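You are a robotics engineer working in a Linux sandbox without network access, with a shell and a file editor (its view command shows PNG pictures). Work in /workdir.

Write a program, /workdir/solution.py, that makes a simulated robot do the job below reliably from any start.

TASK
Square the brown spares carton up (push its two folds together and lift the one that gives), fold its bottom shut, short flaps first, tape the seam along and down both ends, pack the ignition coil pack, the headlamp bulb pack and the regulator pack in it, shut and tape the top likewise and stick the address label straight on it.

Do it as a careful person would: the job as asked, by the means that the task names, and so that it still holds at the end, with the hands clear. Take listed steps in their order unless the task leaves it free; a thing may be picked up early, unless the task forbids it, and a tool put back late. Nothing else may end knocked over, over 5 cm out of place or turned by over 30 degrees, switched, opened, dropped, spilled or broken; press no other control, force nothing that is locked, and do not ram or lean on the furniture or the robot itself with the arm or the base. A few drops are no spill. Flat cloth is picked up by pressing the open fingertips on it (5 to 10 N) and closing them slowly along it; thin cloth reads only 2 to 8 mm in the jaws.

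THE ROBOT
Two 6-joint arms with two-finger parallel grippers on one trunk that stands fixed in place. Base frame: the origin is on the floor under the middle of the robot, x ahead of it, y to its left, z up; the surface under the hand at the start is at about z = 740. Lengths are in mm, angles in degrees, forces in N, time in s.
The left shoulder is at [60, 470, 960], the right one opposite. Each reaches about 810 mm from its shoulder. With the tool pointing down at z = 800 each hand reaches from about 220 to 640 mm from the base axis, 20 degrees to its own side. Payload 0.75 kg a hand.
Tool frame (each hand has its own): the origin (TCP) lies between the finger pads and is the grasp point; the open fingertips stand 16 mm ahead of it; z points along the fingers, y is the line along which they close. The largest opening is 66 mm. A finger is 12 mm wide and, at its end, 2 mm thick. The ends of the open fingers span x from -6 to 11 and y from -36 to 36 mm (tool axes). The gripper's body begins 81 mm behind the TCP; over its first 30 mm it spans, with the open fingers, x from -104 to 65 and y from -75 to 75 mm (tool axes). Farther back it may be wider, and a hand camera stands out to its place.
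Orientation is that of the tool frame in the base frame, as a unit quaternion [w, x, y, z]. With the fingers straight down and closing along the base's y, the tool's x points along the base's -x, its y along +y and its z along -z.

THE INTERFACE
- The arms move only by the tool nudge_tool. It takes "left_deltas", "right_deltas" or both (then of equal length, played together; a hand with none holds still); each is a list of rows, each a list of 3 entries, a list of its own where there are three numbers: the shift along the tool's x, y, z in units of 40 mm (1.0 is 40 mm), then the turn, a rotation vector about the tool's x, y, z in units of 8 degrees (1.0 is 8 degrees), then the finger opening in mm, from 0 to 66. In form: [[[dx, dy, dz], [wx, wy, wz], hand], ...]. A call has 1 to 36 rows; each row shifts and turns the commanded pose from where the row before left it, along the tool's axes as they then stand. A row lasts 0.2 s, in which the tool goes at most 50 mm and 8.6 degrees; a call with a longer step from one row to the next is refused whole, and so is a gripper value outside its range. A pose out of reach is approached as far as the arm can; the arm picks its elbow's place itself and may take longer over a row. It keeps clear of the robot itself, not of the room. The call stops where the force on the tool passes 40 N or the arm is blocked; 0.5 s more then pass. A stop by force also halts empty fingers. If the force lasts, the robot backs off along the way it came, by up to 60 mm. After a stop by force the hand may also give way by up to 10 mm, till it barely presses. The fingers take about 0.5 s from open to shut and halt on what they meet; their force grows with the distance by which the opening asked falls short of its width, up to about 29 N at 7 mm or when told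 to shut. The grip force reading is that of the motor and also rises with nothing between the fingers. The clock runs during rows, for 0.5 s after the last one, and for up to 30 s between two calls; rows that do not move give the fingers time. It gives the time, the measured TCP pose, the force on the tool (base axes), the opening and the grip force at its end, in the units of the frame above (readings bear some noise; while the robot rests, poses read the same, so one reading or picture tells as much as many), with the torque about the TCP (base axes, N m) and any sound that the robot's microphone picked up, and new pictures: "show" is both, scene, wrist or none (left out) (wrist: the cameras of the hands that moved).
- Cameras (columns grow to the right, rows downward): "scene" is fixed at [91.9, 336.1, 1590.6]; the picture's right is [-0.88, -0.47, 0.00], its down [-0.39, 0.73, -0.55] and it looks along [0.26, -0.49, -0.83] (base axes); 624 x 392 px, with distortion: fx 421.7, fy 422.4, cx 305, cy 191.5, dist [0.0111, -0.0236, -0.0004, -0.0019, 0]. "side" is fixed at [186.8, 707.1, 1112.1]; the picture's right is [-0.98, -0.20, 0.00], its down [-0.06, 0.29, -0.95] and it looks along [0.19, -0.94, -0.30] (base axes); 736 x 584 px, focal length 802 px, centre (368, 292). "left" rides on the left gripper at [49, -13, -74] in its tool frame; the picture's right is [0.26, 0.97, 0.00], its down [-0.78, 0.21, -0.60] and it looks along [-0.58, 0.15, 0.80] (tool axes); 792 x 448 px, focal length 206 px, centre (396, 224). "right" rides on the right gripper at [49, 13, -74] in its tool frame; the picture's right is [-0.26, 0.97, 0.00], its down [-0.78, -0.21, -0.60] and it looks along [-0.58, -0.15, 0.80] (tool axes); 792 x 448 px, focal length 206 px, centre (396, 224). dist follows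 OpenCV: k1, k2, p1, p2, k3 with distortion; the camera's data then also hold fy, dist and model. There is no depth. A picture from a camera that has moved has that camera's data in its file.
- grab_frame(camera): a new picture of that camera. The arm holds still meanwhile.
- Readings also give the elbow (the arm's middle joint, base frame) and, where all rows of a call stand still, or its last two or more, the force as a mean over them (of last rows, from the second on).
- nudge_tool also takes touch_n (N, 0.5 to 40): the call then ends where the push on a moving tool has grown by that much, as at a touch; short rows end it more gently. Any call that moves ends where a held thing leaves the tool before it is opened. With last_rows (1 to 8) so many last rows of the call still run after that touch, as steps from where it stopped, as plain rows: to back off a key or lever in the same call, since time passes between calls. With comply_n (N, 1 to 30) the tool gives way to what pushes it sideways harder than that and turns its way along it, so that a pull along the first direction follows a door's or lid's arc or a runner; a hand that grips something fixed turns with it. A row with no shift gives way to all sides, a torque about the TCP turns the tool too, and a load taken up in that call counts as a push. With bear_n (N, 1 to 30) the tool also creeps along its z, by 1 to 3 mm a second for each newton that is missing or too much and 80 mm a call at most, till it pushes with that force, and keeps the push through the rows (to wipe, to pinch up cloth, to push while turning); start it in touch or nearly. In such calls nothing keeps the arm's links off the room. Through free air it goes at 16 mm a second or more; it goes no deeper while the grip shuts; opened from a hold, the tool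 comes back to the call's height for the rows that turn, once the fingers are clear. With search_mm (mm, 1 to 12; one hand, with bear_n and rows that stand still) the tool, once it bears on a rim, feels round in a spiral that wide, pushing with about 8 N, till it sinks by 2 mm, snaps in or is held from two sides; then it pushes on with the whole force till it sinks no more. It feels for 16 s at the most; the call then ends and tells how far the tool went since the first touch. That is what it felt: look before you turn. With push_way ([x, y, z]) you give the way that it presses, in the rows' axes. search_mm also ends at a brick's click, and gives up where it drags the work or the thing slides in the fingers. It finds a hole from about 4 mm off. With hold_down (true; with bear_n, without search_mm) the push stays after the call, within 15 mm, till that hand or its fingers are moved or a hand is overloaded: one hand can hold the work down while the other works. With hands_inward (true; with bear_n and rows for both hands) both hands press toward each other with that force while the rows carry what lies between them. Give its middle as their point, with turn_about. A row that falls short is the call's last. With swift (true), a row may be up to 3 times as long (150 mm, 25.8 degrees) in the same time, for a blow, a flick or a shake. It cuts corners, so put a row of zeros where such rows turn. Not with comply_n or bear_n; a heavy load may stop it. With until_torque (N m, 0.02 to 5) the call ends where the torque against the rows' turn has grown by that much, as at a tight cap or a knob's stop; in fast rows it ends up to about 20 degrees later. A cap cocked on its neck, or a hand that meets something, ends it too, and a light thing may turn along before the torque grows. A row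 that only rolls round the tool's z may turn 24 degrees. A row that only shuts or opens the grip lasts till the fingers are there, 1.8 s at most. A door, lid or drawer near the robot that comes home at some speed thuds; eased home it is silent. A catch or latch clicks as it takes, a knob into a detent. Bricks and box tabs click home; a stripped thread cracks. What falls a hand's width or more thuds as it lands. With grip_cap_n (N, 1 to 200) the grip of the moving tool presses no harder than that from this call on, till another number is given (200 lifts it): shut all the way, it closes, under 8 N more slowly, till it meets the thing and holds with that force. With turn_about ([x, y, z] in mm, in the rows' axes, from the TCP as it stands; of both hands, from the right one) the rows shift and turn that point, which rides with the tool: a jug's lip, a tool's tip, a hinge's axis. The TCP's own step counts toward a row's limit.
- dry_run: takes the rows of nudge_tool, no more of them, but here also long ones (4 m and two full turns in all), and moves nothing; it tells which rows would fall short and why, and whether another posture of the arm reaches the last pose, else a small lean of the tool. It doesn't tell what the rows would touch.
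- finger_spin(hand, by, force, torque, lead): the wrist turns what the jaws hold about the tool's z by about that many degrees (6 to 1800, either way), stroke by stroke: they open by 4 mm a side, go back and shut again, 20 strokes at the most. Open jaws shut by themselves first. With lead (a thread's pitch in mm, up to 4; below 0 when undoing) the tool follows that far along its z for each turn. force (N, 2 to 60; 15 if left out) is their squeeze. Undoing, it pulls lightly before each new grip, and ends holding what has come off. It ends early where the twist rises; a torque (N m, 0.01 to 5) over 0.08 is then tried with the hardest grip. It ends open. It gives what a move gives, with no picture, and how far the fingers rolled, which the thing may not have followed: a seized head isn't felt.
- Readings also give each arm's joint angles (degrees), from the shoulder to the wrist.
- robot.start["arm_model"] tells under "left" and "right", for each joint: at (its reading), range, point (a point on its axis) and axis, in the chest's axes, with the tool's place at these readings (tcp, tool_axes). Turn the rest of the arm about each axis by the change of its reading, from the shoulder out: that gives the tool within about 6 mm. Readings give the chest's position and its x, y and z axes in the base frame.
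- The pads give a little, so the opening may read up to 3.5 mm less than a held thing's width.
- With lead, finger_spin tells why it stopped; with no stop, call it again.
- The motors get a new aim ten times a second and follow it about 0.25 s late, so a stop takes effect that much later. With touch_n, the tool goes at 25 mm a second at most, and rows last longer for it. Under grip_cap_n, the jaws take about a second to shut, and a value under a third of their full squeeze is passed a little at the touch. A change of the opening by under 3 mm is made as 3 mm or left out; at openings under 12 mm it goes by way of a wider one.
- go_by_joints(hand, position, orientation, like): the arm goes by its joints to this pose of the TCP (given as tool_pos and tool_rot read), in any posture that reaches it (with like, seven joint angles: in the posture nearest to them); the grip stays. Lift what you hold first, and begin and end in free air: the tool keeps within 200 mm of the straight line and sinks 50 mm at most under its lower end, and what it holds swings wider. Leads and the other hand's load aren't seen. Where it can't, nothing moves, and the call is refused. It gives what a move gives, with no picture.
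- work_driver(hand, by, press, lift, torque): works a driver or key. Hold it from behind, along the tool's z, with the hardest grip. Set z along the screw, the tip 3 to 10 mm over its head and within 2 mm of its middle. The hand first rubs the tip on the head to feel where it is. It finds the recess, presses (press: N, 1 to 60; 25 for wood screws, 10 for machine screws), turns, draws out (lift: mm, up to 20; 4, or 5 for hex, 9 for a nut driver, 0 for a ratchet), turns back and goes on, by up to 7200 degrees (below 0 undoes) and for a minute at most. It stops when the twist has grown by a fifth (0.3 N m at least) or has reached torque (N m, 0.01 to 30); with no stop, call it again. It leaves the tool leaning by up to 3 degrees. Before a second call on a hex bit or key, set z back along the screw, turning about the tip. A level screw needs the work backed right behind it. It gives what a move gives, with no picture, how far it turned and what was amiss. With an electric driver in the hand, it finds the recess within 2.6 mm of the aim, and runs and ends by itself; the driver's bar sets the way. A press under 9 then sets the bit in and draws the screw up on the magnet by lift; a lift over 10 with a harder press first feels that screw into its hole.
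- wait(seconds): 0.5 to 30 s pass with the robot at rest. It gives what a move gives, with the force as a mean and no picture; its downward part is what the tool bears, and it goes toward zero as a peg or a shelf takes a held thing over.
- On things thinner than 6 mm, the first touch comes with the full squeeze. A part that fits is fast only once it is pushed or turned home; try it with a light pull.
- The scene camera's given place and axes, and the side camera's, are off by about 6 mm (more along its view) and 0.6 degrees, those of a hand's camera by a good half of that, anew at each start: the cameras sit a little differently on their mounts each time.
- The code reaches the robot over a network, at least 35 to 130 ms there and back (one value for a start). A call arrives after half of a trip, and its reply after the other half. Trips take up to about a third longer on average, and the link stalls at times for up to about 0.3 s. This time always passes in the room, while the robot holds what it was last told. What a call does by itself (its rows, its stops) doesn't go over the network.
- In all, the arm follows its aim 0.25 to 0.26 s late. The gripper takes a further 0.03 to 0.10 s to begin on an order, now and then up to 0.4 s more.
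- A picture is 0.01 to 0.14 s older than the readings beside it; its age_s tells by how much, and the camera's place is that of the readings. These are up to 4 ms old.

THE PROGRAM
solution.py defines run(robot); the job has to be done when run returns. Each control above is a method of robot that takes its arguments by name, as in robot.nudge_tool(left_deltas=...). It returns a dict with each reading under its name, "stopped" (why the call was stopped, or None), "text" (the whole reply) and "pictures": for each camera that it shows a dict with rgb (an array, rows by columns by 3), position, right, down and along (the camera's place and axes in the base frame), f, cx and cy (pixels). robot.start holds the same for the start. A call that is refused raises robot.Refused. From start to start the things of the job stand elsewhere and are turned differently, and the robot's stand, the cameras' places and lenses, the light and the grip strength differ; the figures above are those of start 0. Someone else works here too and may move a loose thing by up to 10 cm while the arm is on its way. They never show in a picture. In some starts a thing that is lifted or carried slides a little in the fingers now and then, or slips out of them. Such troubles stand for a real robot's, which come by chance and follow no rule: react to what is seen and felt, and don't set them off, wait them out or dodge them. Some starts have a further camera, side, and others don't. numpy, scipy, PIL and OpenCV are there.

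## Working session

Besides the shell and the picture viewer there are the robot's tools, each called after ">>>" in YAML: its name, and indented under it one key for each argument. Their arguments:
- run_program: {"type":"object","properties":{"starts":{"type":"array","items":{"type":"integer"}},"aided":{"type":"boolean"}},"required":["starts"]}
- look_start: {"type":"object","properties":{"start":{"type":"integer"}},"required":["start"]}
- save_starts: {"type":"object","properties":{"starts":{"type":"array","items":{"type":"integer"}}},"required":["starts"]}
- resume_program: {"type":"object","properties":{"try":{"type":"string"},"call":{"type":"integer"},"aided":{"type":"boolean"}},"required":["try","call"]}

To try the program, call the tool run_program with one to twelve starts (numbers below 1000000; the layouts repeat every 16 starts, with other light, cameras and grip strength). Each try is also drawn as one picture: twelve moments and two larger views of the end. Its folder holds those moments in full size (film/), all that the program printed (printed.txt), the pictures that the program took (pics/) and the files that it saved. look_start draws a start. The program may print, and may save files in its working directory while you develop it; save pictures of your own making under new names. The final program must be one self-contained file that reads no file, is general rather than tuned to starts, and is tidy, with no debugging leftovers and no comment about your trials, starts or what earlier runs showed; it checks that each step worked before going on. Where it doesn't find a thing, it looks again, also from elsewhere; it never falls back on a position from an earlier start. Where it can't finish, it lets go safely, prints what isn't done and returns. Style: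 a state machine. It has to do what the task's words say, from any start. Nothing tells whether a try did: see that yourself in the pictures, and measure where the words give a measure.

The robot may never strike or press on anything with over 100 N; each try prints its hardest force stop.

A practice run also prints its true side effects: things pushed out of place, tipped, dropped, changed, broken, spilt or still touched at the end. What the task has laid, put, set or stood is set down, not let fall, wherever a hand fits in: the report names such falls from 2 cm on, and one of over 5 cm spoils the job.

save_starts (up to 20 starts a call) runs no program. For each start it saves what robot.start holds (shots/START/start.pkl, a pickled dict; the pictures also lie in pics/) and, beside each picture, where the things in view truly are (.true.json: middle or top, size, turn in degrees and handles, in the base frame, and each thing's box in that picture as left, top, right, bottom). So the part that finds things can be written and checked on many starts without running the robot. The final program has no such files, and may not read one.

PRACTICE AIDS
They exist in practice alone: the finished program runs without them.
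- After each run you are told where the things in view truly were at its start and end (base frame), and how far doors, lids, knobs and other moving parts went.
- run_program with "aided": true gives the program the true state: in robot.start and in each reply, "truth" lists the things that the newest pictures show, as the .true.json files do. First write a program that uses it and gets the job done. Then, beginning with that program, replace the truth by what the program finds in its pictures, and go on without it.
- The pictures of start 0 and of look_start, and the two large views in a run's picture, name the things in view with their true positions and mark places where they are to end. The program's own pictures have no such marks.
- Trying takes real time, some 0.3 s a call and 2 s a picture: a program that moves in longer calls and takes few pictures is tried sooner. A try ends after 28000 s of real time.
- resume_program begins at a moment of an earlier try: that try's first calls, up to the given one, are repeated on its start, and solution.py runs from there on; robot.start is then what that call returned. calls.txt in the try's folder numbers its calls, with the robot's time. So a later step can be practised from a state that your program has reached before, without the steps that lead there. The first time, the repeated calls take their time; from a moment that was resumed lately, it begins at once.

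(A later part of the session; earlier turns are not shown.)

```bash
cd /workdir && cat src/see.py
```

```text
TABLE=740.
CARD,BLUE,YELLOW,GREEN,WHITE,GREY,RED,TAPE=range(8)
CORNERS=np.array([[a,b,c] for a in(-1,1) for b in(-1,1) for c in(-1,1)],float)
RIMS=[(i,j) for i in range(8) for j in range(i) if np.abs(CORNERS[i]-CORNERS[j]).sum()==2]
def turn(axis,deg): return rv(unit(axis)*deg)
class Shape:
    """A set of boxes: middles, axes, half sizes and materials."""
    def __init__(s,boxes):
        s.boxes=list(boxes); s.C,s.R,s.H,s.kind=(np.array([b[i] for b in s.boxes]) for i in range(4))
    def __add__(s,o): return Shape(s.boxes+o.boxes)
    def placed(s,p,R): return Shape((p+R@c,R@r,h,k) for c,r,h,k in s.boxes)
    def points(s,box,local): return s.C[box]+np.einsum('nij,nj->ni',s.R[box],local*s.H[box])
    def corners(s): return s.points(np.repeat(np.arange(len(s.C)),8),np.tile(CORNERS,(len(s.C),1)))
    def edges(s):
        """Points along all the boxes' edges."""
        local=np.array([CORNERS[i]*(1-k)+CORNERS[j]*k for i,j in RIMS for k in np.linspace(0,1,7)])
        return s.points(np.repeat(np.arange(len(s.C)),len(local)),np.tile(local,(len(s.C),1)))
    def distance(s,points): return (np.abs(np.einsum('nbi,bij->nbj',points[:,None]-s.C,s.R))-s.H).max(2).min()
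    def cast(s,eye,rays):
        """Distance, box and face normal of what each ray meets first (box -1: nothing)."""
        o=np.einsum('bi,bij->bj',eye-s.C,s.R); d=np.einsum('ni,bij->nbj',rays,s.R); d=np.where(np.abs(d)<1e-9,1e-9,d)
        a=(-o-np.sign(d)*s.H)/d; near=a.max(2); far=((-o+np.sign(d)*s.H)/d).min(2)
        near=np.where((near<far)&(near>0),near,np.inf); box=near.argmin(1); n=np.arange(len(rays)); face=a[n,box].argmax(1)
        return near[n,box],np.where(np.isfinite(near[n,box]),box,-1),-s.R[box,:,face]*np.sign(d[n,box,face])[:,None]
def carton(wall=90,top=(0,0,0,0),bottom=(0,0,0,0)):
    """In its own axes (length, width, toward the top); flaps in the order front, back, left, right."""
    c,s=np.cos(np.radians(wall)),np.sin(np.radians(wall)); d,n=V(c,s,0),V(s,-c,0); out=[]
    for i,(mid,along,inward) in enumerate(((-75*d,X,Y),(75*d,X,-Y),(-110*X,d,n),(110*X,d,-n))):
        half,high,flap,slot=(110,50.5,75,0) if i<2 else (75,47,70,2); mid=mid-1.75*inward
        out.append((mid,np.column_stack([along,inward,Z]),V(half,1.75,high),CARD))
        for up,a in((Z,np.radians(top[i])),(-Z,np.radians(bottom[i]))):
            way=up*np.cos(a)+inward*np.sin(a)
            out.append((mid+up*high+way*flap/2,np.column_stack([along,np.cross(way,along),way]),V(half-slot,1.75,flap/2),CARD))
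    return Shape(out)
PACKS={BLUE:V(125,45,42),YELLOW:V(85,45,45),GREEN:V(80,50,36)}
def block(size,kind): return Shape([(Z*size[2]/2,np.eye(3),V(*size)/2,kind)])
def disc(at,radius,half,kind,n=8):
    return Shape((V(*at),rz(np.pi*i/n),V(radius,radius*np.tan(np.pi/2/n),half),kind) for i in range(n))
ROLLER=V(102.5,-58,0); HANDLE=V(-125,-26.4,0)
GUN=(disc((0,0,0),52.6,24,TAPE)+disc((0,0,2),35.8,23,RED)+disc(ROLLER,12.8,24,TAPE,4)
     +Shape([(HANDLE,np.eye(3),V(64,10,14.3),RED),(V(69.2,-20.3,0),rz(np.radians(-63.5)),V(49,.4,24),TAPE)]))
LABEL=block((114,76,.4),WHITE); FEEDER=block((118,120,75),GREY).placed(X*26,np.eye(3)); STAND=block((400,1200,833),GREY)
def lookup(image,uv):
    uv=np.asarray(uv,np.float32)-.5; flat=uv.reshape(-1,2); pad=-len(flat)%500
    flat=np.vstack([flat,np.zeros((pad,2),np.float32)]).reshape(-1,500,2)
    out=cv2.remap(image,flat,None,cv2.INTER_LINEAR,borderMode=cv2.BORDER_CONSTANT,borderValue=np.nan)
    return out.ravel()[:out.size-pad].reshape(uv.shape[:-1])
def ramp(x,a,b): return np.clip((x-a)/(b-a),0,1)
COLOURS={CARD:(('warm',.03,.12),('warm',.45,.3)),BLUE:(('warm',-.8,-1.3),),YELLOW:(('warm',.3,.9),('green',.1,.3)),GREEN:(('green',.15,.35),('warm',-.2,-.5)),
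         RED:(('green',-.1,-.5),('warm',.1,.4)),TAPE:(('warm',.2,.7),('green',.45,.3)),WHITE:(('warm',-.08,-.22),('light',-.35,.05))}
class View:
    """One picture, with the camera's place and a map for each material."""
    def __init__(s,pic,p,R,levels=None):
        s.p,s.R=p,R; s.f=V(pic['f'],pic.get('fy',pic['f'])); s.c=V(pic['cx'],pic['cy']); s.dist=np.array(pic.get('dist',np.zeros(5)),float)
        s.rgb=pic['rgb']; soft=cv2.GaussianBlur(s.rgb.astype(np.float32),(0,0),.8); r,g,b=np.log(soft+8).transpose(2,0,1)
        s.size=V(*r.shape[::-1]); s.light=(r+g+b)/3; warm,green=r-b,g-(r+b)/2; s.levels=s.table_levels(warm,green) if levels is None else levels
        s.warm,s.green=np.float32(warm-s.levels[0]),np.float32(green-s.levels[1]); s.maps={}
        s.dark=cv2.dilate(np.float32((s.light<4.3)&(s.warm<-.2)&(s.warm>-.75)&(s.green<.15)),np.ones((3,3)))
    def table_levels(s,warm,green):
        """Warmth, greenness and brightness of the bare table."""
        uv=s.project(np.stack(np.meshgrid(np.arange(270,640,6.),np.arange(-640,380,6.),[TABLE]),-1).reshape(-1,3))
        light,warm,green=(lookup(m,uv) for m in(s.light,cv2.GaussianBlur(warm,(0,0),2),green))
        lit=light>np.nanpercentile(light,80)-.6; mid=np.percentile(warm[lit],60); lit&=(warm>mid-.2)&(warm<mid+.1)
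        return V(np.percentile(warm[lit],35),np.median(green[lit]),np.median(light[lit]))
    def colour(s,kind):
        """How well each pixel has the material's own colour."""
        channels={'warm':s.warm,'green':s.green,'light':s.light-np.float32(s.levels[2])}
        return np.prod([ramp(channels[name],a,b) for name,a,b in COLOURS[kind]],0)
    def material(s,kind,blur=0):
        """How well each pixel fits the material, its print and shading included."""
        if (kind,blur) not in s.maps:
            if blur: m=cv2.GaussianBlur(s.material(kind),(0,0),blur)
            elif kind==CARD: m=ramp(s.warm,-.03,.2)*1.3*(1-.7*ramp(s.warm,.5,.75))
            else: m=s.colour(kind)
            if kind in PACKS and not blur: m=np.maximum(m,np.maximum(ramp(s.warm,-.08,-.3),ramp(s.warm,.3,.6))*np.clip(cv2.GaussianBlur(m,(0,0),5)*6,0,.9))
            s.maps[kind,blur]=m
        return s.maps[kind,blur]
    def shows(s,kind,points):
        """How well the picture has the material's colour at each of these places."""
        return np.nan_to_num(lookup(s.colour(kind),s.project(points)))
    def project(s,P,p=None,R=None):
        Q=(P-(s.p if p is None else p))@(s.R if R is None else R); z=np.maximum(Q[...,2],5); x,y=Q[...,0]/z,Q[...,1]/z
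        if s.dist.any():
            k1,k2,p1,p2,k3=s.dist; r=np.minimum(x*x+y*y,1.2); k=1+r*(k1+r*(k2+r*k3))
            x,y=x*k+2*p1*x*y+p2*(r+2*x*x),y*k+p1*(r+2*y*y)+2*p2*x*y
        return np.stack([x,y],-1)*s.f+s.c
    def rays(s,uv):
        K=np.array([[s.f[0],0,s.c[0]],[0,s.f[1],s.c[1]],[0,0,1]]); xy=cv2.undistortPoints(np.asarray(uv,float).reshape(-1,1,2),K,s.dist)[:,0]
        d=np.c_[xy,np.ones(len(xy))]@s.R.T; return d/np.linalg.norm(d,axis=1)[:,None]
    def outline(s,shape,spacing=5):
        """Points on the edges that the picture should show; normals point out of the material."""
        box,local,step=[],[],[]
        for b in range(len(shape.C)):
            P=shape.points(np.full(8,b),CORNERS); uv=s.project(P); depth=np.maximum((P-s.p)@s.R[:,2],45)
            for i,j in RIMS:
                n=min(int(np.linalg.norm(uv[i]-uv[j])/spacing),40); t=(np.arange(n)[:,None]+.5)/max(n,1); t=t*depth[i]/(t*depth[i]+(1-t)*depth[j])
                box+=[b]*n; local+=list(CORNERS[i]*(1-t)+CORNERS[j]*t); step+=[(CORNERS[j]-CORNERS[i])*.002]*n
        box,local,step=np.array(box,int),np.reshape(local,(-1,3)),np.reshape(step,(-1,3)); P=shape.points(box,local); uv=s.project(P)
        keep=((uv>4)&(uv<s.size-4)).all(1)&((P-s.p)@s.R[:,2]>30)
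        if not keep.any(): return None
        box,local,step,P,uv=box[keep],local[keep],step[keep],P[keep],uv[keep]
        t=s.project(shape.points(box,local+step))-uv; n=t[:,::-1]*[1,-1]/np.linalg.norm(t,axis=1)[:,None]
        far=np.linalg.norm(P-s.p,axis=1); seen=shape.cast(s.p,(P-s.p)/far[:,None])[0]>far-1
        hit={k:shape.cast(s.p,s.rays(uv+n*k)) for k in(-2.5,-.15,.15,2.5)}
        mine={k:(h[1]>=0)&(shape.kind[h[1]]==shape.kind[box]) for k,h in hit.items()}
        rim=(mine[-.15]!=mine[.15])&(mine[-2.5]==mine[-.15])&(mine[2.5]==mine[.15])
        a,b=hit[-2.5],hit[2.5]; crease=mine[-2.5]&mine[2.5]&mine[.15]&mine[-.15]&(((a[2]*b[2]).sum(1)<.75)|(np.abs(np.nan_to_num(a[0],posinf=0)-np.nan_to_num(b[0],posinf=0))>40))
        n[mine[.15]&rim]*=-1; keep=seen&(rim|crease)
        return dict(box=box[keep],local=local[keep],uv=uv[keep],n=n[keep],rim=rim[keep],kind=shape.kind[box[keep]])
    def find(s,o,reach):
        """Where each of those points lies in the picture, and how clear its edge is."""
        k=np.arange(-reach-1,reach+1.1,.5); t=o['n'][:,::-1]*[1,-1]
        uv=o['uv'][:,None,None]+o['n'][:,None,None]*k[:,None,None]+t[:,None,None]*np.arange(-2,3)[:,None]
        slope=lambda m,i:(lambda v:v[:,:-4]-v[:,4:])(lookup(m,uv[i]).mean(2)); r=np.zeros((len(t),len(k)-4))
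        for kind in set(o['kind']):
            i=(o['kind']==kind)&o['rim']
            if i.any(): r[i]=np.maximum(slope(s.material(kind),i),0)+np.clip(-slope(s.light,i),0,1)*.8
        i=~o['rim']
        if i.any(): r[i]=np.minimum(np.abs(slope(s.light,i))*2.5,2)*.6
        k=k[2:-2]; r=np.nan_to_num(r); j=np.clip((r*np.exp(-.5*(k/reach)**2)).argmax(1),1,len(k)-2); n=np.arange(len(t))
        j=np.clip(j+np.stack([r[n,j-1],r[n,j],r[n,j+1]]).argmax(0)-1,1,len(k)-2)
        a,b,c=r[n,j-1],r[n,j],r[n,j+1]; at=k[j]+np.clip(.25*(a-c)/np.minimum(a-2*b+c,-1e-6),-.5,.5)
        uv=o['uv']+o['n']*at[:,None]; clear=np.clip((b-.15)/.3,0,1)*((b>=a)&(b>=c))
        inside,outside=(np.nan_to_num(lookup(s.dark,uv+o['n']*k),nan=1)>.3 for k in(-3,3))
        o['open']=~inside&~(outside&((np.abs(at)>1.6)|(clear<.5))); return uv,clear*~inside*np.where(outside,.5,1)
def solve(misfit,x,spread,mean=None,soft=.7):
    """Robust Gauss-Newton; misfit gives weights and pixel distances, spread is the prior's width."""
    x=np.array(x,float); mean=x.copy() if mean is None else mean; w,r0=misfit(x); P=np.diag(1/np.square(spread))
    J=np.column_stack([(misfit(x+d)[1]-r0)/d.sum() for d in np.diag(spread)*1e-3]); d=np.zeros(len(x))
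    for k in(4,2,1.4,1,1,1):
        u=w/(1+((r0+J@d)/(soft*k))**2); H=J.T@(J*u[:,None])+P; d=-np.linalg.solve(H,J.T@(u*r0)+P@(x-mean))
    return x+d,H,r0+J@d
def measure(view,shape,reach):
    o=view.outline(shape)
    if o is not None and len(o['uv']): o['at'],o['clear']=view.find(o,reach); return o
def offsets(view,o,shape,*camera): return ((view.project(shape.points(o['box'],o['local']),*camera)-o['at'])*o['n']).sum(1)
def fit(views,make,x,spread,reaches=(6,4,3)):
    """Settle a model's parameters on the edges, each camera giving a little; gives them, their uncertainty and the share of edges that agree."""
    n=len(x); x=mean=np.r_[x,np.zeros(6*len(views))]; spread=np.r_[spread,np.tile(WOBBLE,len(views))]; views=[copy.copy(v) for v in views]; mounts=[(v.p,v.R) for v in views]
    def camera(i,x): return mounts[i][0]+x[n+6*i:][:3],mounts[i][1]@rv(x[n+6*i+3:][:3])
    for reach in reaches:
        shape=make(x[:n])
        for i,v in enumerate(views): v.p,v.R=camera(i,x)
        found={i:o for i,v in enumerate(views) if (o:=measure(v,shape,reach))}
        if not found: return x[:n],spread[:n],0.
        w=np.concatenate([o['clear'] for o in found.values()])
        def misfit(y):
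            m=shape if (y[:n]==x[:n]).all() else make(y[:n]); return w*.5,np.concatenate([offsets(views[i],o,m,*camera(i,y)) for i,o in found.items()])
        x,H,r=solve(misfit,x,spread,mean,max(.7,reach/4))
    return x[:n],np.sqrt(np.diag(np.linalg.inv(H)))[:n],(w*(np.abs(r)<1.6)).sum()/max(sum(o['open'].sum() for o in found.values()),len(w)*.4)
WOBBLE=V(1,1,1,.2,.2,.2)
def contrast(view,o,uv,margin):
    """How much more of the material lies just inside the outline than just outside, for each set of pixels."""
    total=0
    for kind in set(o['kind'][o['rim']]):
        i=o['rim']&(o['kind']==kind); m=view.material(kind,margin/2); n=o['n'][i]*margin
        total=total+np.nan_to_num(lookup(m,uv[:,i]-n)-lookup(m,uv[:,i]+n)).sum(1)
    return total+np.zeros(len(uv))
def search(views,make,x,span,step,swing,turn_step):
    """Try places and turns around x (whose first entries are x, y and yaw) and give the best."""
    g=np.arange(-(span//step),span//step+1)*step; shifts=np.stack(np.meshgrid(g,g,[0.]),-1).reshape(-1,3); best=(-1e9,x)
    for yaw in np.arange(-(swing//turn_step),swing//turn_step+1)*turn_step:
        y=np.array(x,float); y[2]+=yaw; shape=make(y); score=np.zeros(len(shifts))
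        for view in views:
            o=view.outline(shape,7)
            if o is None or not o['rim'].any(): continue
            P=shape.points(o['box'],o['local']); margin=np.clip(step*view.f[0]/norm(P.mean(0)-view.p),2.5,8)
            score+=contrast(view,o,view.project(P+shifts[:,None]),round(margin))/len(P)**.5
        y[:2]+=shifts[score.argmax(),:2]
        if score.max()>best[0]: best=(score.max(),y)
    return best[1]
def upright(shape,z): return lambda x:shape.placed(V(x[0],x[1],z),rz(np.radians(x[2])))
FLAT=carton(2).placed(V(0,0,6.1),np.column_stack([X,Z,-Y]))
THINGS={'flat':upright(FLAT,TABLE),'gun':upright(GUN,TABLE+29),'label':upright(LABEL,TABLE+75),**{k:upright(block(v,k),TABLE+9) for k,v in PACKS.items()}}
BOARD=upright(block((170,200,9),CARD),TABLE)
def lying(x):
    """The carton on its front wall: that wall's middle, yaw and the angle of the end walls."""
    u=heading(x[2]); a=np.radians(x[3])
    return carton(x[3]).placed(V(x[0],x[1],TABLE+3.5)+75*(u*np.cos(a)+Z*np.sin(a)),np.column_stack([u,Z,np.cross(u,Z)]))
def patch(view,kind,size,z,area):
    """Middles of the places on the level z where a patch of that size best shows the material."""
    xs,ys=np.arange(area[0],area[1],3.),np.arange(area[2],area[3],3.); P=np.stack(np.meshgrid(xs,ys,[z]),-1)[:,:,0]
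    m=view.shows(kind,P); m=cv2.GaussianBlur(m,(0,0),size/9)-cv2.GaussianBlur(m,(0,0),size/3)
    return P[np.unravel_index(m.argmax(),m.shape)]
PACK_AREA=(250,600,-300,400)
def spot(view,name,swing=60):
    """Find a thing that lies on the table: x, y, yaw and the share of its edges that agree."""
    make=THINGS[name]
    if name=='flat':
        x=search([view],make,V(*patch(view,CARD,250,TABLE+8,(300,600,-450,50))[:2],-90),120,12,45,5); x=search([view],make,x,16,4,5,2.5)
    elif name=='gun':
        x=search([view],make,V(*patch(view,RED,70,TABLE+54,(230,720,-760,420))[:2],0),150,10,swing,6); x=search([view],make,x,12,4,6,3)
    elif name=='label':
        x=search([view],make,V(*patch(view,WHITE,90,TABLE+75,(420,680,20,320))[:2],0),36,4,swing,5)
    else:
        x=search([view],make,V(*patch(view,name,60,TABLE+40,PACK_AREA)[:2],0),32,4,90,7.5)
    x,_,share=fit([view],make,x,(8,8,6),(5,3,3)); return x,share
def nearest_turn(M): u,_,w=np.linalg.svd(M); return u@w
TIP_CORNERS=np.array([[8,-33.7,16],[8,33.7,16]])
class Rig:
    """What is known of the cameras' mounts and the joints' zeros: the scene camera, then for each arm six joints and its camera."""
    SPREAD=np.r_[[7]*3,[.6]*3,np.tile([1,1,1,3,1.5,2,3.5,2.5,4.5,.35,.35,.35],2)]
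    def __init__(s): s.fix=np.zeros(30); s.levels={}
    def zeros(s,hand,fix=None): return (s.fix if fix is None else fix)[6 if hand=='left' else 18:][:12]
    def mount(s,hand,fix=None):
        a=s.zeros(hand,fix); return CAMP[hand]+a[6:9],nearest_turn(CAMA[hand])@rv(a[9:])
    def camera(s,name,base,fix=None):
        if name=='scene': a=s.fix if fix is None else fix; return base[0]+a[:3],base[1]@rv(a[3:6])
        p,R=fk(name,base+s.zeros(name,fix)[:6]); c,C=s.mount(name,fix); return p+R@c,R@C
    def view(s,name,pic,joints=None):
        base=joints if name!='scene' else (V(*pic['position']),nearest_turn(np.column_stack([pic['right'],pic['down'],pic['along']])))
        v=View(pic,*s.camera(name,base),s.levels.get(name)); v.name,v.base=name,base; return v
    def fingertips(s,hand,views):
        """The two fingertips' corners in a hand's pictures: the fingers alone are dark in all of them."""
        bright=np.max([v.rgb.mean(2).astype(np.float32) for v in views],0); out=[]
        for side,guess in zip((-1,1),views[0].project(TIP_CORNERS,*s.mount(hand))):
            x,y=(guess-32).astype(int); w=cv2.resize(bright[y:y+64,x:x+64],None,fx=4,fy=4,interpolation=cv2.INTER_CUBIC)
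            part=cv2.connectedComponents((w<np.mean(np.percentile(w,(8,80)))).astype(np.uint8))[1]; root=part[150:,0 if side<0 else -1]
            if not root.any(): return None
            xy=np.argwhere(part==np.bincount(root[root>0]).argmax())[:,::-1]; k=xy@V(-side*.7,-1)
            out.append((xy[k>k.max()-1.5].mean(0)+.5)/4+[x,y])
        return np.array(out)
    def aim(s,view,shape):
        """Turn one hand picture's camera onto the things; true if enough of their edges agree."""
        o=view.outline(shape,8)
        if o is None or o['rim'].sum()<15: return False
        g=np.arange(-9,9.1,1.2); turns=np.stack(np.meshgrid(g,g,g),-1).reshape(-1,3); p,R=view.p,view.R
        Q=(shape.points(o['box'],o['local'])-p)@R
        scores=[contrast(view,o,view.project(Q@rv(some),O,np.eye(3)),5) for some in np.split(turns,8)]; view.maps.clear(); x=np.r_[O,turns[np.argmax(scores)]]
        for reach in(11,8,5,3):
            view.p,view.R=p+x[:3],R@rv(x[3:]); o=measure(view,shape,reach)
            if o is None: return False
            x,_,r=solve(lambda x:(o['clear'],offsets(view,o,shape,p+x[:3],R@rv(x[3:]))),x,V(10,10,10,4,4,4),np.zeros(6),max(.7,reach/4))
        view.p,view.R=p+x[:3],R@rv(x[3:]); return (o['clear']*(np.abs(r)<1.6)).sum()>max(25,.4*o['open'].sum())
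    def calibrate(s,views,places):
        """Fit cameras, joint zeros and the things' places to all pictures at once."""
        names=list(places); tips={}
        def shape(x): return sum((THINGS[n](x[30+3*i:]) for i,n in enumerate(names[1:],1)),THINGS[names[0]](x[30:]))
        x=np.r_[s.fix,np.ravel([places[n] for n in names])]; mean=np.r_[np.zeros(30),x[30:]]; spread=np.r_[s.SPREAD,np.tile([25,25,5],len(names))]
        for hand in SIDE:
            own=[v for v in views if v.name==hand]
            if own and (t:=s.fingertips(hand,own)) is not None: tips[hand]=(own[0],t)
        used=[v for v in views if v.name=='scene' or s.aim(v,shape(x))]
        for turn,reach in enumerate((3,6,4,3,3)):
            found=[(v,o) for v in used if (o:=measure(v,shape(x),reach))]
            w=np.concatenate([o['clear']*(.5 if v.name=='scene' else .2) for v,o in found]+[np.ones(4)]*len(tips))
            def misfit(x):
                m=shape(x)
                return w,np.concatenate([offsets(v,o,m,*s.camera(v.name,v.base,x)) for v,o in found]+[(v.project(TIP_CORNERS,*s.mount(h,x))-t).ravel() for h,(v,t) in tips.items()])
            for soft in((8,2) if turn==0 else(max(.8,reach/4),)): x,H,r=solve(misfit,x,spread,mean,soft)
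            s.fix=x[:30]; used=views
            for v in views: v.p,v.R=s.camera(v.name,v.base)
        shares=[]
        for v,o in found: shares.append((v.name,(o['clear']*(np.abs(r[:len(o['uv'])])<1.6)).sum()/max(o['open'].sum(),30))); r=r[len(o['uv']):]
        return {n:x[30+3*i:33+3*i] for i,n in enumerate(names)},shares
```

```bash
cd /workdir && cat src/j3.py; cat src/j9.py
```

```text
HEIGHT={'bottom':866.,'top':792.3}
def standing(end):
    """Maker of the carton with that end up: x, y, yaw, the walls' angle and the four upper flaps' angles."""
    return lambda x:carton(x[3],x[4:8],[0 if end=='bottom' else 90]*4).placed(V(x[0],x[1],HEIGHT[end]),rz(np.radians(x[2])))
def footprint(x): return upright(block((227,157,5),CARD),TABLE)(x).edges()
def flap_point(angle,radius,off):
    """Inward and upward from its crease: a point just outside a flap; and the way into its face."""
    t=np.radians(angle); return radius*np.sin(t)-off*np.cos(t),radius*np.cos(t)+off*np.sin(t),V(np.cos(t),-np.sin(t))
class Rim:
    """The upper end of the standing carton; along runs to its far right end, across to its far left side."""
    def __init__(s,x,end):
        s.c=V(x[0],x[1],HEIGHT[end]+50.5); s.yaw=x[2]; s.along=heading(x[2]); s.across=np.cross(Z,s.along); s.askew=end=='bottom'
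    def at(s,along,across,up): return s.c+s.along*along+s.across*across+Z*up
    def on_short(s,hand,inward,up,way=(0,0)):
        """While the tube is askew, one finger goes ahead outside its sharp corner and keeps it from folding up."""
        d=s.along*SIDE[hand]; p=s.at(0,0,up-3.5)+d*(inward-111.7); R=tilted(d,*((55,180) if hand=='left' else (np.interp(up,(55,105),(30,16)),0)))
        if s.askew:
            out=np.cross(d,Z); T=turn(Z,np.interp(inward,(10,32),(11,0))); p=p+out*np.interp(inward,(-13,-4),(23,14.5))+T@out*33; R=T@R
        return tip(p,R)+(66,d*way[0]+Z*way[1])
    def fold_short(s,hand):
        points=[flap_point(a,50,5) for a in np.linspace(0,88,14)]
        return [s.on_short(hand,i,u,way*min(4,1+k*.3)) for k,(i,u,way) in enumerate(points)]
    def back_short(s,hand):
        """A hand's waypoints for backing its end wall while the other hand folds."""
        return [s.on_short(hand,-4,-8,(min(4,1+k*.3),-1)) for k in range(14)]
    def astride(s,end,up,gap=46,clear=1,push=0):
        """The right hand astride an end wall: its inner finger on the short flap, its outer one that far clear of the wall."""
        return tip(s.at(end*(113.5+clear-gap/2),10,up-3.5),tilted(s.across,8))+(gap,-Z*push)
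    def on_wall(s,side,up,lean=0,push=0):
        """The right hand astride the middle of a long wall and its flap."""
        return tip(s.at(0,side*76.8,up),frame(-Z-s.across*side*np.radians(lean),s.along))+(None,-Z*push)
    def on_long(s,hand,inward,up,way=(0,0)):
        d=-s.across*SIDE[hand]; p=s.at(-50,0,up)+d*(inward-76.8)
        if hand=='right': return tip(p,tilted(d,28))+(66,d*way[0]+Z*way[1])
        R=tilted(heading(s.yaw-32),56); return tip(p-R[:,1]*33*np.sign(R[:,1]@d),R)+(66,d*way[0]+Z*way[1])
    def fold_long(s,hand,angle,push):
        inward,up,way=flap_point(angle,np.interp(angle,(0,45),(62,57)),5+angle/18); return s.on_long(hand,inward,up,way*push*min(1,.2+angle/15))
    def on_both(s,angle,push=0,up=0):
        """The left hand with one finger on each long flap, near their end."""
        inward,high,_=flap_point(angle,60,3.5); return tip(s.at(-80,0,high+up+4),tilted(s.along,45))+(min(66,2*(76.8-inward)),-Z*push)
    def beside_seam(s,up,push=0):
        """The left hand on the far flap, clear of the tape."""
        return tip(s.at(-45,52,up+11),tilted(heading(s.yaw-45),55))+(0,-Z*push)
class Folding:
    """Shutting the flaps of the end that is up."""
    def work_place(s):
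        """Where both hands reach the carton all round, clear of the board."""
        x=WORK[s.end].copy(); board=BOARD(s.places['board'])
        while x[1]>-250 and board.distance(footprint(x))<8: x[:2]-=(1.5,5)
        return x
    def place_box(s):
        """Slide and turn the tube, still pinched, to the place of work."""
        A=s.arms; x=s.places['box']; goal=np.r_[s.work_place(),x[3:]]; p,R=A.goal['right']; p=p+R[:,2]*16; c=V(x[0],x[1],p[2]); path=[]
        for k in np.linspace(0,1,14)[1:]:
            T=rz(np.radians(goal[2]-x[2])*k); path.append(tip(c+V(*(goal-x)[:2],0)*k+T@(p-c),T@R))
        A.path('right',path,free=()); A.grip('right',30,200); A.path('right',[(A.goal['right'][0]+Z*110,)],20)
        x[:3]=goal[:3]; return s.then
    def find_box(s,flaps=1.,variants=({},)):
        """Look for the standing carton; each variant is a guess at some of its angles."""
        x=s.places['box']; top=HEIGHT[s.end]+50; guesses=[V(*[v.get(i,a) for i,a in enumerate(x)]) for v in variants]
        s.places['box']=x=s.locate('carton',standing(s.end),guesses,(8,8,5,4,*[flaps]*4),('scene',*SIDE),V(x[0],x[1],top),top+100); return Rim(x,s.end)
    def spread(s):
        """Pinch a long wall through its flap and lean outward, so that this flap is out of the short flaps' way."""
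        A=s.arms; h='right'
        for side in(1,-1) if s.failed=='short_flaps' else(1,):
            rim=s.hover_over_wall(side); s.pinch_wall(rim,side,10)
            A.path(h,[rim.on_wall(side,0,0,3),rim.on_wall(side,0,7,3),rim.on_wall(side,0,7,3)],turn=2,free=()); s.tell('r0',('scene','side'))
            A.path(h,[rim.on_wall(side,0,3)],turn=2,free=()); A.grip(h,30,200); A.path(h,[rim.on_wall(side,110,3)],20); s.tell()
        return 'short_flaps'
    def hover_over_wall(s,side):
        A=s.arms; rim=Rim(s.places['box'],s.end)
        for _ in range(3):
            A.play({'right':A.over('right',*rim.on_wall(side,120)[:2],rim.c[2]+95,50),'left':A.over('left',*vantage('left',rim.c,430),rim.c[2]+95,66)})
            old,rim=rim,s.find_box(3); s.tell('f4',('scene','side'))
            if norm(rim.c-old.c)<25: return rim
        raise Trouble('the carton does not keep still')
    def pinch_wall(s,rim,side,force):
        A=s.arms; A.path('right',[rim.on_wall(side,95)]); A.path('right',[rim.on_wall(side,0)],15); A.grip('right',0,force); s.tell()
        if not 1<A.opening('right')<8: raise Trouble('the wall is not in the fingers')
    def shift_box(s):
        s.pinch_wall(s.hover_over_wall(-1),-1,20); return 'place_box'
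    def misplaced(s,most_turn):
        off=s.places['box'][:3]-s.work_place(); return norm(off[:2])>32 or abs(off[2])>most_turn
    def short_flaps(s):
        """Fold both short flaps at once, so that the two pushes cancel; a hand whose flap is folded backs its wall instead."""
        A=s.arms; rim=Rim(s.places['box'],s.end); old=rim.c; s.then='short_flaps'
        if s.misplaced(7): return 'shift_box'
        A.play({h:A.over(h,*rim.on_short(h,-45,108)[:2],rim.c[2]+92,66) for h in SIDE}); rim=s.find_box(3,[{3:a} for a in((74,82,90) if s.end=='bottom' else(90,))]); s.tell()
        if norm(rim.c-old)>25 or s.misplaced(7): return 'short_flaps'
        folded=dict(zip(SIDE,s.places['box'][6:]>28)); ways={h:rim.back_short(h) if folded[h] else rim.fold_short(h) for h in SIDE}; up={h:-8 if folded[h] else 50 for h in SIDE}
        if all(folded.values()): return 'crease_short'
        A.both(*[[rim.on_short(h,-42,up[h])] for h in SIDE]); A.both(*[[rim.on_short(h,-26,up[h])] for h in SIDE])
        A.both(*[[rim.on_short(h,-13,up[h])]+ways[h][:4] for h in SIDE],5,free=())
        for stage in(slice(4,6),slice(6,9),slice(9,None)):
            s.tell('s%d'%stage.start,('scene','side','left'))
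            lag=(A.error('right')-A.error('left'))@rim.along
            if not 3<lag<36: raise Trouble('the short flaps do not give' if lag>3 else 'the short flaps were missed')
            A.both(*[ways[h][stage] for h in SIDE],free=())
        s.tell('sh',('scene','side','left'))
        back=lambda h:[(-8,-8),(-30,0),(-45,50)] if folded[h] else[flap_point(a,50,5)[:2] for a in(70,45)]+[(-10,75)]
        A.both(*[[rim.on_short(h,*w) for w in back(h)+[(-45,108)]] for h in SIDE],15,free=())
        guesses=[(x,) if x>28 else(44,5) for x in s.places['box'][6:]]
        s.find_box(5,[{3:87,6:a,7:b} for a in guesses[0] for b in guesses[1]]); s.tell()
        if s.places['box'][6:].min()<28: raise Trouble('a short flap is not folded')
        return 'crease_short'
    def crease_short(s):
        """Pinch a short flap against its wall, so that it springs back only to level."""
        A=s.arms; h='right'; end=1 if s.places['box'][7]<75 else -1; rim=Rim(s.places['box'],s.end); old=rim.c; at=lambda *w:rim.astride(end,*w); clear=11+3*s.failures['crease_short']
        A.play({h:A.over(h,*at(90,46,clear)[:2],rim.c[2]+85,46),'left':A.over('left',*vantage('left',rim.c,430),rim.c[2]+100)})
        rim=s.find_box(3,[{3:82},{3:90}]); s.tell()
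        if norm(rim.c-old)>25: return 'crease_short'
        A.approach(right=[at(70,46,clear),at(48,46,clear)])
        for way in([at(-6,46,clear,3),at(-18,46,clear,3)],[at(-22,46,2,3),at(-34,46,1,3)]):
            A.path(h,way,6,free=()); s.tell()
            if A.error(h)[2]>11: raise Trouble('the fingers do not get down beside the end wall')
        with suppress(Dropped): A.path(h,[at(-34,gap,1,1) for gap in range(41,10,-5)],free=())
        A.grip(h,0,20); layers=A.opening(h)/3.5; s.tell(f'd{end}',('scene','side'))
        with suppress(Dropped): A.path(h,[at(-34,gap,1,1) for gap in range(16,47,5)],free=())
        A.path(h,[at(-6,46,3),at(95,46,9)],12,free=()); s.tell()
        if not 1.5<layers<3: raise Trouble('the short flap was not pinched')
        s.places['box'][7 if end>0 else 6]=96; return 'crease_short' if s.places['box'][6]<75 else 'long_flaps'
    def long_flaps(s):
        """Fold both long flaps at once; they spring back to a tent."""
        A=s.arms; rim=Rim(s.places['box'],s.end)
        A.play({h:A.over(h,*rim.on_long(h,-35,115)[:2],rim.c[2]+92,66) for h in SIDE}); old=rim.c
        rim=s.find_box(3); s.tell()
        if s.misplaced(5.5) and s.places['box'][4:6].max()<15: s.then='long_flaps'; return 'shift_box'
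        if norm(rim.c-old)>25: return 'long_flaps'
        for up in(90,62): A.both(*[[rim.on_long(h,-25,up)] for h in SIDE])
        push={'left':7,'right':6}
        for angles in((0,6,12,18),(24,30),(36,42),(49,56,63),(70,77,84,92)):
            A.both(*[[rim.fold_long(h,a,push[h]) for a in angles] for h in SIDE],free=()); s.tell('lo',('scene','side'))
            for h in SIDE: push[h]=np.clip(push[h]+A.error(h)@rim.across*SIDE[h]/4,5,12)
        A.both(*[[rim.on_long(h,*flap_point(a,57,8)[:2]) for a in(70,45)]+[rim.on_long(h,5,80),rim.on_long(h,-35,115)] for h in SIDE],15,free=())
        s.find_box(8,[{4:a,5:b} for a in(48,8) for b in(48,8)]); s.tell()
        if s.places['box'][4:6].min()<36: raise Trouble('a long flap is not folded')
        s.tick(f'folding the {s.end}'); return 'take_gun'
WORK={'bottom':V(366,-182,-45.5),'top':V(380,-180,-46)}

RETRY={**dict.fromkeys(('square','reopen','upend'),'inspect'),**dict.fromkeys(('take_gun','aim_gun','hold_flaps','tape','tape_on','cut','put_gun'),'find_gun'),
       'place_box':'shift_box','short_flaps':'spread','pack':'find_pack','stow':'find_pack',
       'lay_label':'press_label','press_label':'check_label'}
class Job(Looking,Erecting,Folding,Taping,Turning,Packing,Labelling):
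    """The state machine: each state is a method that gives the name of the next one."""
    def __init__(s,robot):
        s.robot=robot; s.rig=Rig(); s.arms=Arms(robot,s.rig); s.state='survey'; s.failures=Counter(); s.places={}; s.unpacked=[]
        s.eye=s.end=s.failed=s.then=s.gun_rest=s.held=s.skew=None; s.strip_laid=False; s.taped_twice=set()
        s.todo=['squaring the carton','folding the bottom','taping the bottom','packing','folding the top','taping the top','sticking the label on straight']
    def tick(s,part):
        if part in s.todo: s.todo.remove(part)
    def let_go(s):
        """Take all push off and back the hands away; what is being carried stays in the hand."""
        A=s.arms; A.both(*[[A.pose(h)+(None,O)] for h in SIDE],free=())
        for h in SIDE:
            if A.laden(h): continue
            if A.gap[h]==0 and A.opening(h)>1: A.grip(h,min(66,A.opening(h)+20),200)
            p,R=A.goal[h]; back=next((d for d in(100,60,30,15) if slack(h,[(p-R[:,2]*d+Z*5,R)])>0),0); A.path(h,[(p-R[:,2]*back+Z*5,R)],15,free=())
    def lay_down(s,hand):
        """Lower a pack until something bears it, and open the hand."""
        A=s.arms
        for _ in range(30):
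            A.shift(hand,-Z*8,8,())
            if A.error(hand)[2]>7: break
        A.carry(hand); A.grip(hand,min(66,A.opening(hand)+12),200,2); A.shift(hand,Z*60,15,())
    def recover(s):
        """Get clear after a step has failed, and choose the state that takes the job up again."""
        A=s.arms; s.let_go()
        if s.gun_rest and A.laden('right'): return 'put_gun'
        if s.failed=='stow' and A.laden('right'): return 'stow'
        for h in filter(A.laden,SIDE): s.lay_down(h)
        return RETRY.get(s.failed,s.failed)
    def finish(s):
        """Put down what is still held, take the hands clear and tell what is not done."""
        with suppress(Trouble,s.robot.Refused):
            if s.todo: s.let_go()
            if s.gun_rest and s.arms.laden('right'): s.put_gun()
            for h in filter(s.arms.laden,SIDE): s.lay_down(h)
            s.park(1000 if s.todo else 900); s.tell('n',('scene','side'))
        print('Not done: '+', '.join(s.todo) if s.todo else 'The job is done.')
    def step(s):
        try: s.state=getattr(s,s.state)()
        except (Trouble,s.robot.Refused) as trouble:
            print(f'{s.state}: {trouble}'); s.failures[s.state]+=1; s.tell('tr%d'%s.failures.total(),('scene','side','left','right'))
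            if s.state!='recover': s.failed=s.state
            s.state='recover' if s.failures[s.state]<4 and s.failures.total()<10 else 'finish'
    def work(s):
        for steps in count():
            if not s.state: break
            if steps>150: s.state='finish'
            s.step()
def run(robot):
    Job(robot).work()
```

```bash
cd /workdir && cat src/arms.py; cat pj.py; cat src/dev.py
```

```text
class Trouble(Exception):
    """A step did not go as planned."""
class OutOfReach(Trouble):
    """A hand cannot get to a pose."""
class Dropped(Trouble):
    """A held thing left the fingers."""
STIFF=V(105,265,220,45,45,12)
PLAY=V(.33,.55,.5,.3,.2,.35); SAG=V(0,.15,.15,0,0,0)
BODY=[(x,y,z) for y in range(-75,76,25) for x,z in((-19,-81),(19,-81),(-30,-108),(30,-108))]+[(x,y,z) for y in(-24,0,24) for x,z in(
      (56,-68),(63,-80),(-104,-105),(-85,-98),(-66,-108),(-106,-128),(34,-160),(-34,-160),(35,-230),(-35,-230))]
FINGER=np.array([(2+side*wide,thick,z) for side in(-1,0,1) for wide,thick,z in((8,2,16),(14,12,-5),(21,21,-25),(27,25,-40),(26,25,-53),(25,25,-67))])
def hull(p,R,gap=66):
    """Points on the outside of a hand."""
    finger=FINGER+Y*gap/2; return p+np.vstack([BODY,finger,finger*[1,-1,1]])@R.T
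def clearance(shape,poses):
    """Least distance between the hand, at any of the waypoints, and the shape."""
    return shape.distance(np.vstack([hull(*w[:3]) for w in poses]))
def lowest(p,R): return hull(p,R)[:,2].min()
def tilted(d,tilt,roll=180):
    """Tool axes that point down, tilted toward d; at roll 180 the camera is underneath."""
    t=np.radians(tilt); return frame(unit(d)*np.sin(t)-Z*np.cos(t),unit(d)*np.cos(t)+Z*np.sin(t))@rz(np.radians(roll))
def tip(p,R): return p-R[:,2]*16,R
def slack(hand,poses,flip=False):
    """Least room to a joint limit along a list of poses, in degrees; below zero if out of reach."""
    q=ik(hand,*poses[0][:2],flip); least=margin(q)
    for w in poses[1:]:
        if q is None: break
        n=ikn(hand,*w[:2],q); least=min(least,margin(n) if n is None or np.abs(n-q).max()<70 else -50); q=n
    return least
def spare_reach(hand,p,R): return L1+L2-norm(p-R[:,2]*L3-shoulder(hand))
class Arms:
    """Moves both arms along waypoints (place, axes, opening, push), making up for joint zeros, friction and softness."""
    def __init__(s,robot,rig):
        s.robot,s.rig,s.now=robot,rig,robot.start
        s.gap={h:66 for h in SIDE}; s.load={h:(0,O) for h in SIDE}; s.below={h:O[None] for h in SIDE}; s.cmd,s.goal,s.way,s.push,s.trust={},{},{},{},{}
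        s.reset()
    def reset(s,hands=SIDE):
        for h in hands: s.cmd[h],s.goal[h],s.way[h],s.push[h],s.trust[h]=s.reading(h),s.pose(h),np.zeros(6),np.zeros(6),1.
    def reading(s,h): return V(*s.now[h+'_tool_pos']),q2R(s.now[h+'_tool_rot'])
    def raw(s,h):
        q=np.delete(s.now[h+'_joint angles'],2); n=ikn(h,*s.reading(h),q); return q if n is None else n
    def joints(s,h): return s.raw(h)+s.rig.zeros(h)[:6]
    def pose(s,h): return fk(h,s.joints(h))
    def error(s,h): return s.pose(h)[0]-s.goal[h][0]
    def opening(s,h): return s.now[h+'_finger_gap']
    def laden(s,h): return s.load[h][0]>0
    def carry(s,h,weight=0,outline=O[None]):
        """Note what the hand holds: its weight and points on its outside, in the tool frame."""
        s.load[h]=weight,outline.mean(0); s.below[h]=outline
    def bend(s,h,q,push):
        weight,at=s.load[h]; total=push+np.r_[Z*weight,np.cross(fk(h,q)[1]@at/1000,Z*weight)]
        return np.degrees(jac(h,q).T@total/STIFF) if total.any() else 0
    def commands(s,h,path):
        q=s.joints(h); way=s.way[h]; out=[]
        for w in path:
            n=ikn(h,w[0],w[1],q)
            if margin(n)<0: raise OutOfReach(f'the {h} hand cannot reach {np.round(w[0])}')
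            way=np.clip(way+(n-q)/.15,-1,1); q=n; push=np.r_[w[3],O][:6] if len(w)>3 else s.push[h]
            out.append(fk(h,q-s.rig.zeros(h)[:6]+PLAY*way-SAG+s.bend(h,q,push))+(w[2] if len(w)>2 else None,way,push))
        return out
    def send(s,**rows):
        s.now=s.robot.nudge_tool(**rows); why=s.now['stopped'] or ''; slipped='left the tool' in why
        lost=[h for h in SIDE if s.laden(h) and (s.opening(h)<10 or slipped and f'({h} hand)' in why)]
        for h in lost: s.carry(h)
        if why: s.reset([h for h in SIDE if not slipped or h+'_deltas' in rows])
        if slipped or lost: raise Dropped('what was held has left the fingers')
        if why: raise Trouble(why)
    def play(s,paths,free=SIDE):
        """Run dense paths together; hands named in free touch nothing, so what error they end with is corrected."""
        n=max(map(len,paths.values())); paths={h:v+[v[-1]]*(n-len(v)) for h,v in paths.items()}
        aims={h:s.commands(h,v) for h,v in paths.items()}
        for i in range(0,n,36):
            rows={}
            for h,v in aims.items():
                p,R=s.cmd[h]; rows[h+'_deltas']=[]
                for w in v[i:i+36]:
                    if w[2] is not None: s.gap[h]=w[2]
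                    d=capped(R.T@(w[0]-p),49); r=capped(logR(R.T@w[1]),8.5)
                    rows[h+'_deltas'].append([(d/40).tolist(),(r/8).tolist(),float(s.gap[h])]); p,R=p+R@d,R@rv(r)
                s.cmd[h],s.way[h],s.push[h],s.goal[h]=(p,R),w[3],w[4],paths[h][min(i+35,n-1)][:2]
            s.send(**rows)
        for h in paths:
            if h in free:
                p,R=s.pose(h); g=s.trust[h]; s.trust[h]=max(.35,g*.6)
                s.cmd[h]=(s.cmd[h][0]+g*capped(p-s.goal[h][0],12),rv(g*capped(logR(R@s.goal[h][1].T),3))@s.cmd[h][1])
    def line(s,h,points,step=30,turn=6,start=None):
        """Dense straight path through waypoints; an entry left out or None stays as it is."""
        p0,R0=start or s.goal[h]; f0=s.push[h]; out=[]
        for w in points:
            p1,R1,gap,f1=(tuple(w)+(None,)*3)[:4]
            p1=p0 if p1 is None else p1; R1=R0 if R1 is None else R1; f1=f0 if f1 is None else np.r_[f1,np.zeros(6-len(f1))]
            r=logR(R0.T@R1); n=max(1,int(np.ceil(max(norm(p1-p0)/step,norm(r)/turn,norm(f1-f0)/1.5))))
            out+=[(p0+(p1-p0)*i/n,R0@rv(r*i/n),gap,f0+(f1-f0)*i/n) for i in range(1,n+1)]; p0,R0,f0=p1,R1,f1
        return out
    def arc(s,h,p,R,flip=False,start=None):
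        """Path on which every joint turns evenly."""
        q0=ikn(h,*(start or s.goal[h]),s.joints(h)); q1=ik(h,p,R,flip)
        if q0 is None or margin(q1)<0: raise OutOfReach(f'the {h} hand cannot reach {np.round(p)}')
        n=max(2,int(np.abs(q1-q0).max()/10))
        while True:
            w=[fk(h,q0+(q1-q0)*i/n) for i in range(n+1)]
            if all(norm(a[0]-b[0])<38 and norm(logR(a[1].T@b[1]))<7 for a,b in zip(w,w[1:])): return w[1:]
            n+=1+n//8
    def over(s,h,p,R,floor,gap=None,flip=False):
        """Path to a pose that keeps the whole hand above the height floor on the way."""
        def up(p,R):
            rise=floor-min(lowest(p,R),(p+s.below[h]@R.T)[:,2].min()); p=p+Z*max(0,rise)
            return p+unit((shoulder(h)+R[:,2]*L3-p)*[1,1,0])*max(0,8-spare_reach(h,p,R))*1.2*(rise>0),R
        first=up(*s.goal[h])
        return s.line(h,[first+(None,O)]+[up(*w)+(gap,) for w in s.arc(h,*up(p,R),flip,first)]+[(p,R,gap)],40,7.5)
    def path(s,h,points,step=30,turn=6,free=SIDE): s.play({h:s.line(h,points,step,turn)},free)
    def approach(s,step=15,**ways):
        """Stop at each waypoint of a straight way and correct the error, so as to arrive exactly."""
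        for points in zip(*ways.values()):
            for h in ways: s.trust[h]=max(s.trust[h],.85)
            s.play({h:s.line(h,[w],step) for h,w in zip(ways,points)})
    def both(s,left,right,step=30,turn=6,free=SIDE): s.play({'left':s.line('left',left,step,turn),'right':s.line('right',right,step,turn)},free)
    def shift(s,h,d,step=30,free=SIDE): s.path(h,[(s.goal[h][0]+d,)],step,free=free)
    def grip(s,h,gap,cap=None,rows=1):
        s.gap[h]=gap; s.send(**{h+'_deltas':[[[0,0,0],[0,0,0],float(gap)]]*rows},**({'grip_cap_n':cap} if cap else {}))
import glob as _g
exec(''.join(open(f).read() for f in ['/workdir/src/%s.py'%n for n in('head','kin','see','arms')]+sorted(_g.glob('/workdir/src/j?.py'))+['/workdir/exp/tr.py']))
exec(open('/workdir/pdev.py').read().split('\n',1)[1])
from lay import LAY
exec('def tru'+open('/workdir/t9.py').read().split('def tru')[1].split('if __name__')[0])
def I(v): return ' '.join(str(int(round(x))) for x in v)
def jobstate(run,i=-1):
    d=load(f'runs/{run}/job.pkl'); j,a,r,n,T,_=pickle.loads(list(d.values())[i]); rig=Rig(); rig.__dict__.update(r); return j,a,rig,T
def pview(run,n,rig):
    f=_g.glob(f'runs/{run}/p{n}_*.pkl')[0]; cam=f.split('_')[-1][:-4]; d=load(f)
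    return rig.view(cam,d,d['q'].get(cam) if 'q' in d else None),d
def overlay(v,shape,im=None,col=(0,255,255)):
    im=np.ascontiguousarray(v.rgb[:,:,::-1]).copy() if im is None else im; o=v.outline(shape,4)
    if o is not None:
        for u in o['uv']: cv2.circle(im,tuple(np.int32(u)),1,col,-1)
    return im

import glob,traceback
class Proxy:
    def __init__(s,r): s.r=r; s.start=s.last=r.start; s.n=s.nt=0; s.Refused=r.Refused; s.truth={}; s.pics=0; s.note(r.start)
    def note(s,r):
        for t in r.get('truth') or []: s.truth[t['name'].replace('brown spares ','')]=dict(t,n=s.n)
    def __getattr__(s,name):
        f=getattr(s.r,name)
        def call(**k):
            r=f(**k); s.n+=1; s.note(r)
            if 't' in r: s.last=r; s.nt=s.n
            if name=='grab_frame':
                c=k['camera']; pickle.dump(dict(r['pictures'][c],truth=r.get('truth'),q={h:JOB.arms.raw(h) for h in SIDE}),open(f'p{s.n}_{c}.pkl','wb'))
            else:
                if r['stopped']: print('  STOP',s.n,r['stopped'][:150])
                for l in r['text'].split('\n'):
                    if 'heard' in l or 'out of reach' in l or 'fell short' in l or 'falls short' in l: print('   >>',s.n,l[:160])
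            return r
        return call
def _key(r): return (r['t'],*r['left_tool_pos'],*r['right_tool_pos'])
def I(v): return ' '.join(str(int(round(x))) for x in v)
def _tell(s,name=None,cams=('scene',)):
    r=s.robot; n=r.n
    if not AIDED and not (name or '').startswith('tr'):
        A=s.arms; return print('   U',name or '',*[f"{h[0]} e {I(A.error(h))} f {I(A.felt(h))} g{A.opening(h):.0f}" for h in SIDE])
    for c in cams:
        try: pic=r.grab_frame(camera=c)['pictures'][c]
        except Exception: continue
        if name: cv2.imwrite(name+{'scene':'c','side':'i','right':'r','left':'l'}[c]+'.png',pic['rgb'][:,:,::-1])
    T={k:t for k,t in r.truth.items() if t['n']>n}; A=s.arms
    try: c,B,th=truthbox(T); o=f"c {I(c)} l {np.degrees(np.arctan2(B[1,0],B[0,0])):.0f}/{np.degrees(np.arcsin(B[2,0])):.0f} hz {B[2,2]:.2f} th {th:.0f}"
    except Exception: o='-'
    fl=lambda e:'/'.join(str(round(T[k]['now'])) if (k:=f'carton {w} {e} flap') in T else '-' for w in('front','back','left','right'))
    if 'red tape gun' in T and A.load['right'][0]:
        g=T['red tape gun']; rim=Rim(s.places['box'],s.end); p,R=A.pose('right'); d=unit(V(*g['centre'])-g['handles'][0]); G0=R@gun_in_hand(V(62,0,0,0,0,3) if s.held is None else s.held)[1]
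        G=Rot.align_vectors([d,G0[:,1]],[unit(V(93.4,17,0)),Y],weights=[100,1])[0].as_matrix(); ro=V(*g['centre'])+G@V(135,-52,0)-(c+Z*50.5 if o!='-' else rim.c)
        o+=f" ro {I((ro@rim.along,ro@rim.across,ro[2]))} gt {I(logR(G0.T@G))}"
    print('   T',name or '',o,'B',fl('bottom'),'T',fl('top'),'|',*[f"{h[0]} e {I(A.error(h))} f {I(A.felt(h))} g{A.opening(h):.0f}" for h in SIDE])
def _felt(s,h):
    """The force that the hand exerts, from how far its joints trail their command."""
    q=s.raw(h); aim=ikn(h,*s.cmd[h],q)
    if aim is None: return O
    return np.linalg.lstsq(jac(h,q)[:3].T/STIFF[:,None],np.radians(aim+SAG-PLAY*s.way[h]-q-s.bend(h,q,np.zeros(6))),rcond=None)[0]
Arms.felt=_felt
def _safe(s,*a):
    try: _tell(s,*a)
    except Exception as e: print('   tell failed',repr(e)[:80])
Job.tell=_safe
_cal=Rig.calibrate
def _calibrate(s,views,places):
    p,sh=_cal(s,views,places); print('   cal',' '.join(f'{n}:{I(x)}' for n,x in p.items()),'|',I([100*a for n,a in sh]),'| q',I(s.fix[6:12]),',',I(s.fix[18:24])); return p,sh
Rig.calibrate=_calibrate
def run(robot):
    global JOB,AIDED
    P=Proxy(robot); JOB=job=Job(P); states={}; AIDED='truth' in robot.start or any('truth' in x for x in [robot.start])
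    if robot.start['t']>0:
        best=(1e9 if 'PEEK' in PATCH else 40,None,None)
        for f in sorted(glob.glob('/workdir/runs/*/job.pkl'))[::-1]:
            try: d=pickle.load(open(f,'rb'))
            except Exception: continue
            for k in d:
                e=np.abs(np.array(k)-_key(robot.start)).max()
                if e<best[0]-1e-6: best=(e,f,d[k])
        j,a,r,P.n,P.truth,AIDED=pickle.loads(best[2]); job.__dict__.update(j); job.arms.__dict__.update(a); job.rig.__dict__.update(r); P.nt=P.n; print('resumed',best[:2])
        job.arms.__dict__.setdefault('below',{h:O[None] for h in SIDE}); exec(PATCH,globals())
        if 'PEEK' in PATCH: return
        job.unpacked=[Pack(*k) if isinstance(k,tuple) else Pack(k,PACKS[k],None).resting(job.places[k],job.level(job.places[k])) for k in job.unpacked]
        if not isinstance(job.gun_rest,tuple): job.gun_rest=None
    step=Job.step; t0=time.time()
    def hooked(s):
        s.arms.now={a:b for a,b in s.arms.now.items() if a not in('pictures','truth')}
        strip=lambda o:{a:[(p.kind,p.size,p.x) for p in b] if a=='unpacked' else b for a,b in o.__dict__.items() if a not in('robot','arms','rig')}
        if P.last is not robot.start: states[_key(P.last)]=pickle.dumps((strip(s),strip(s.arms),strip(s.rig),P.nt,P.truth,AIDED)); pickle.dump(states,open('job.pkl','wb'))
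        print(f"== {s.state} call {P.nt} t={P.last['t']:.0f} real={time.time()-t0:.0f}")
        if s.state in UNTIL and P.last is not robot.start: s.state=None; return
        step(s)
    Job.step=hooked
    try: job.work()
    except Exception: print(*[l[:150] for l in traceback.format_exc().split('\n') if l.strip() and not set(l)<=set(' ~^')][-6:],sep='\n'); job.tell('end',('scene','side'))
    print(f"== end call {P.n} t={P.last['t']:.0f} real={time.time()-t0:.0f}")
```

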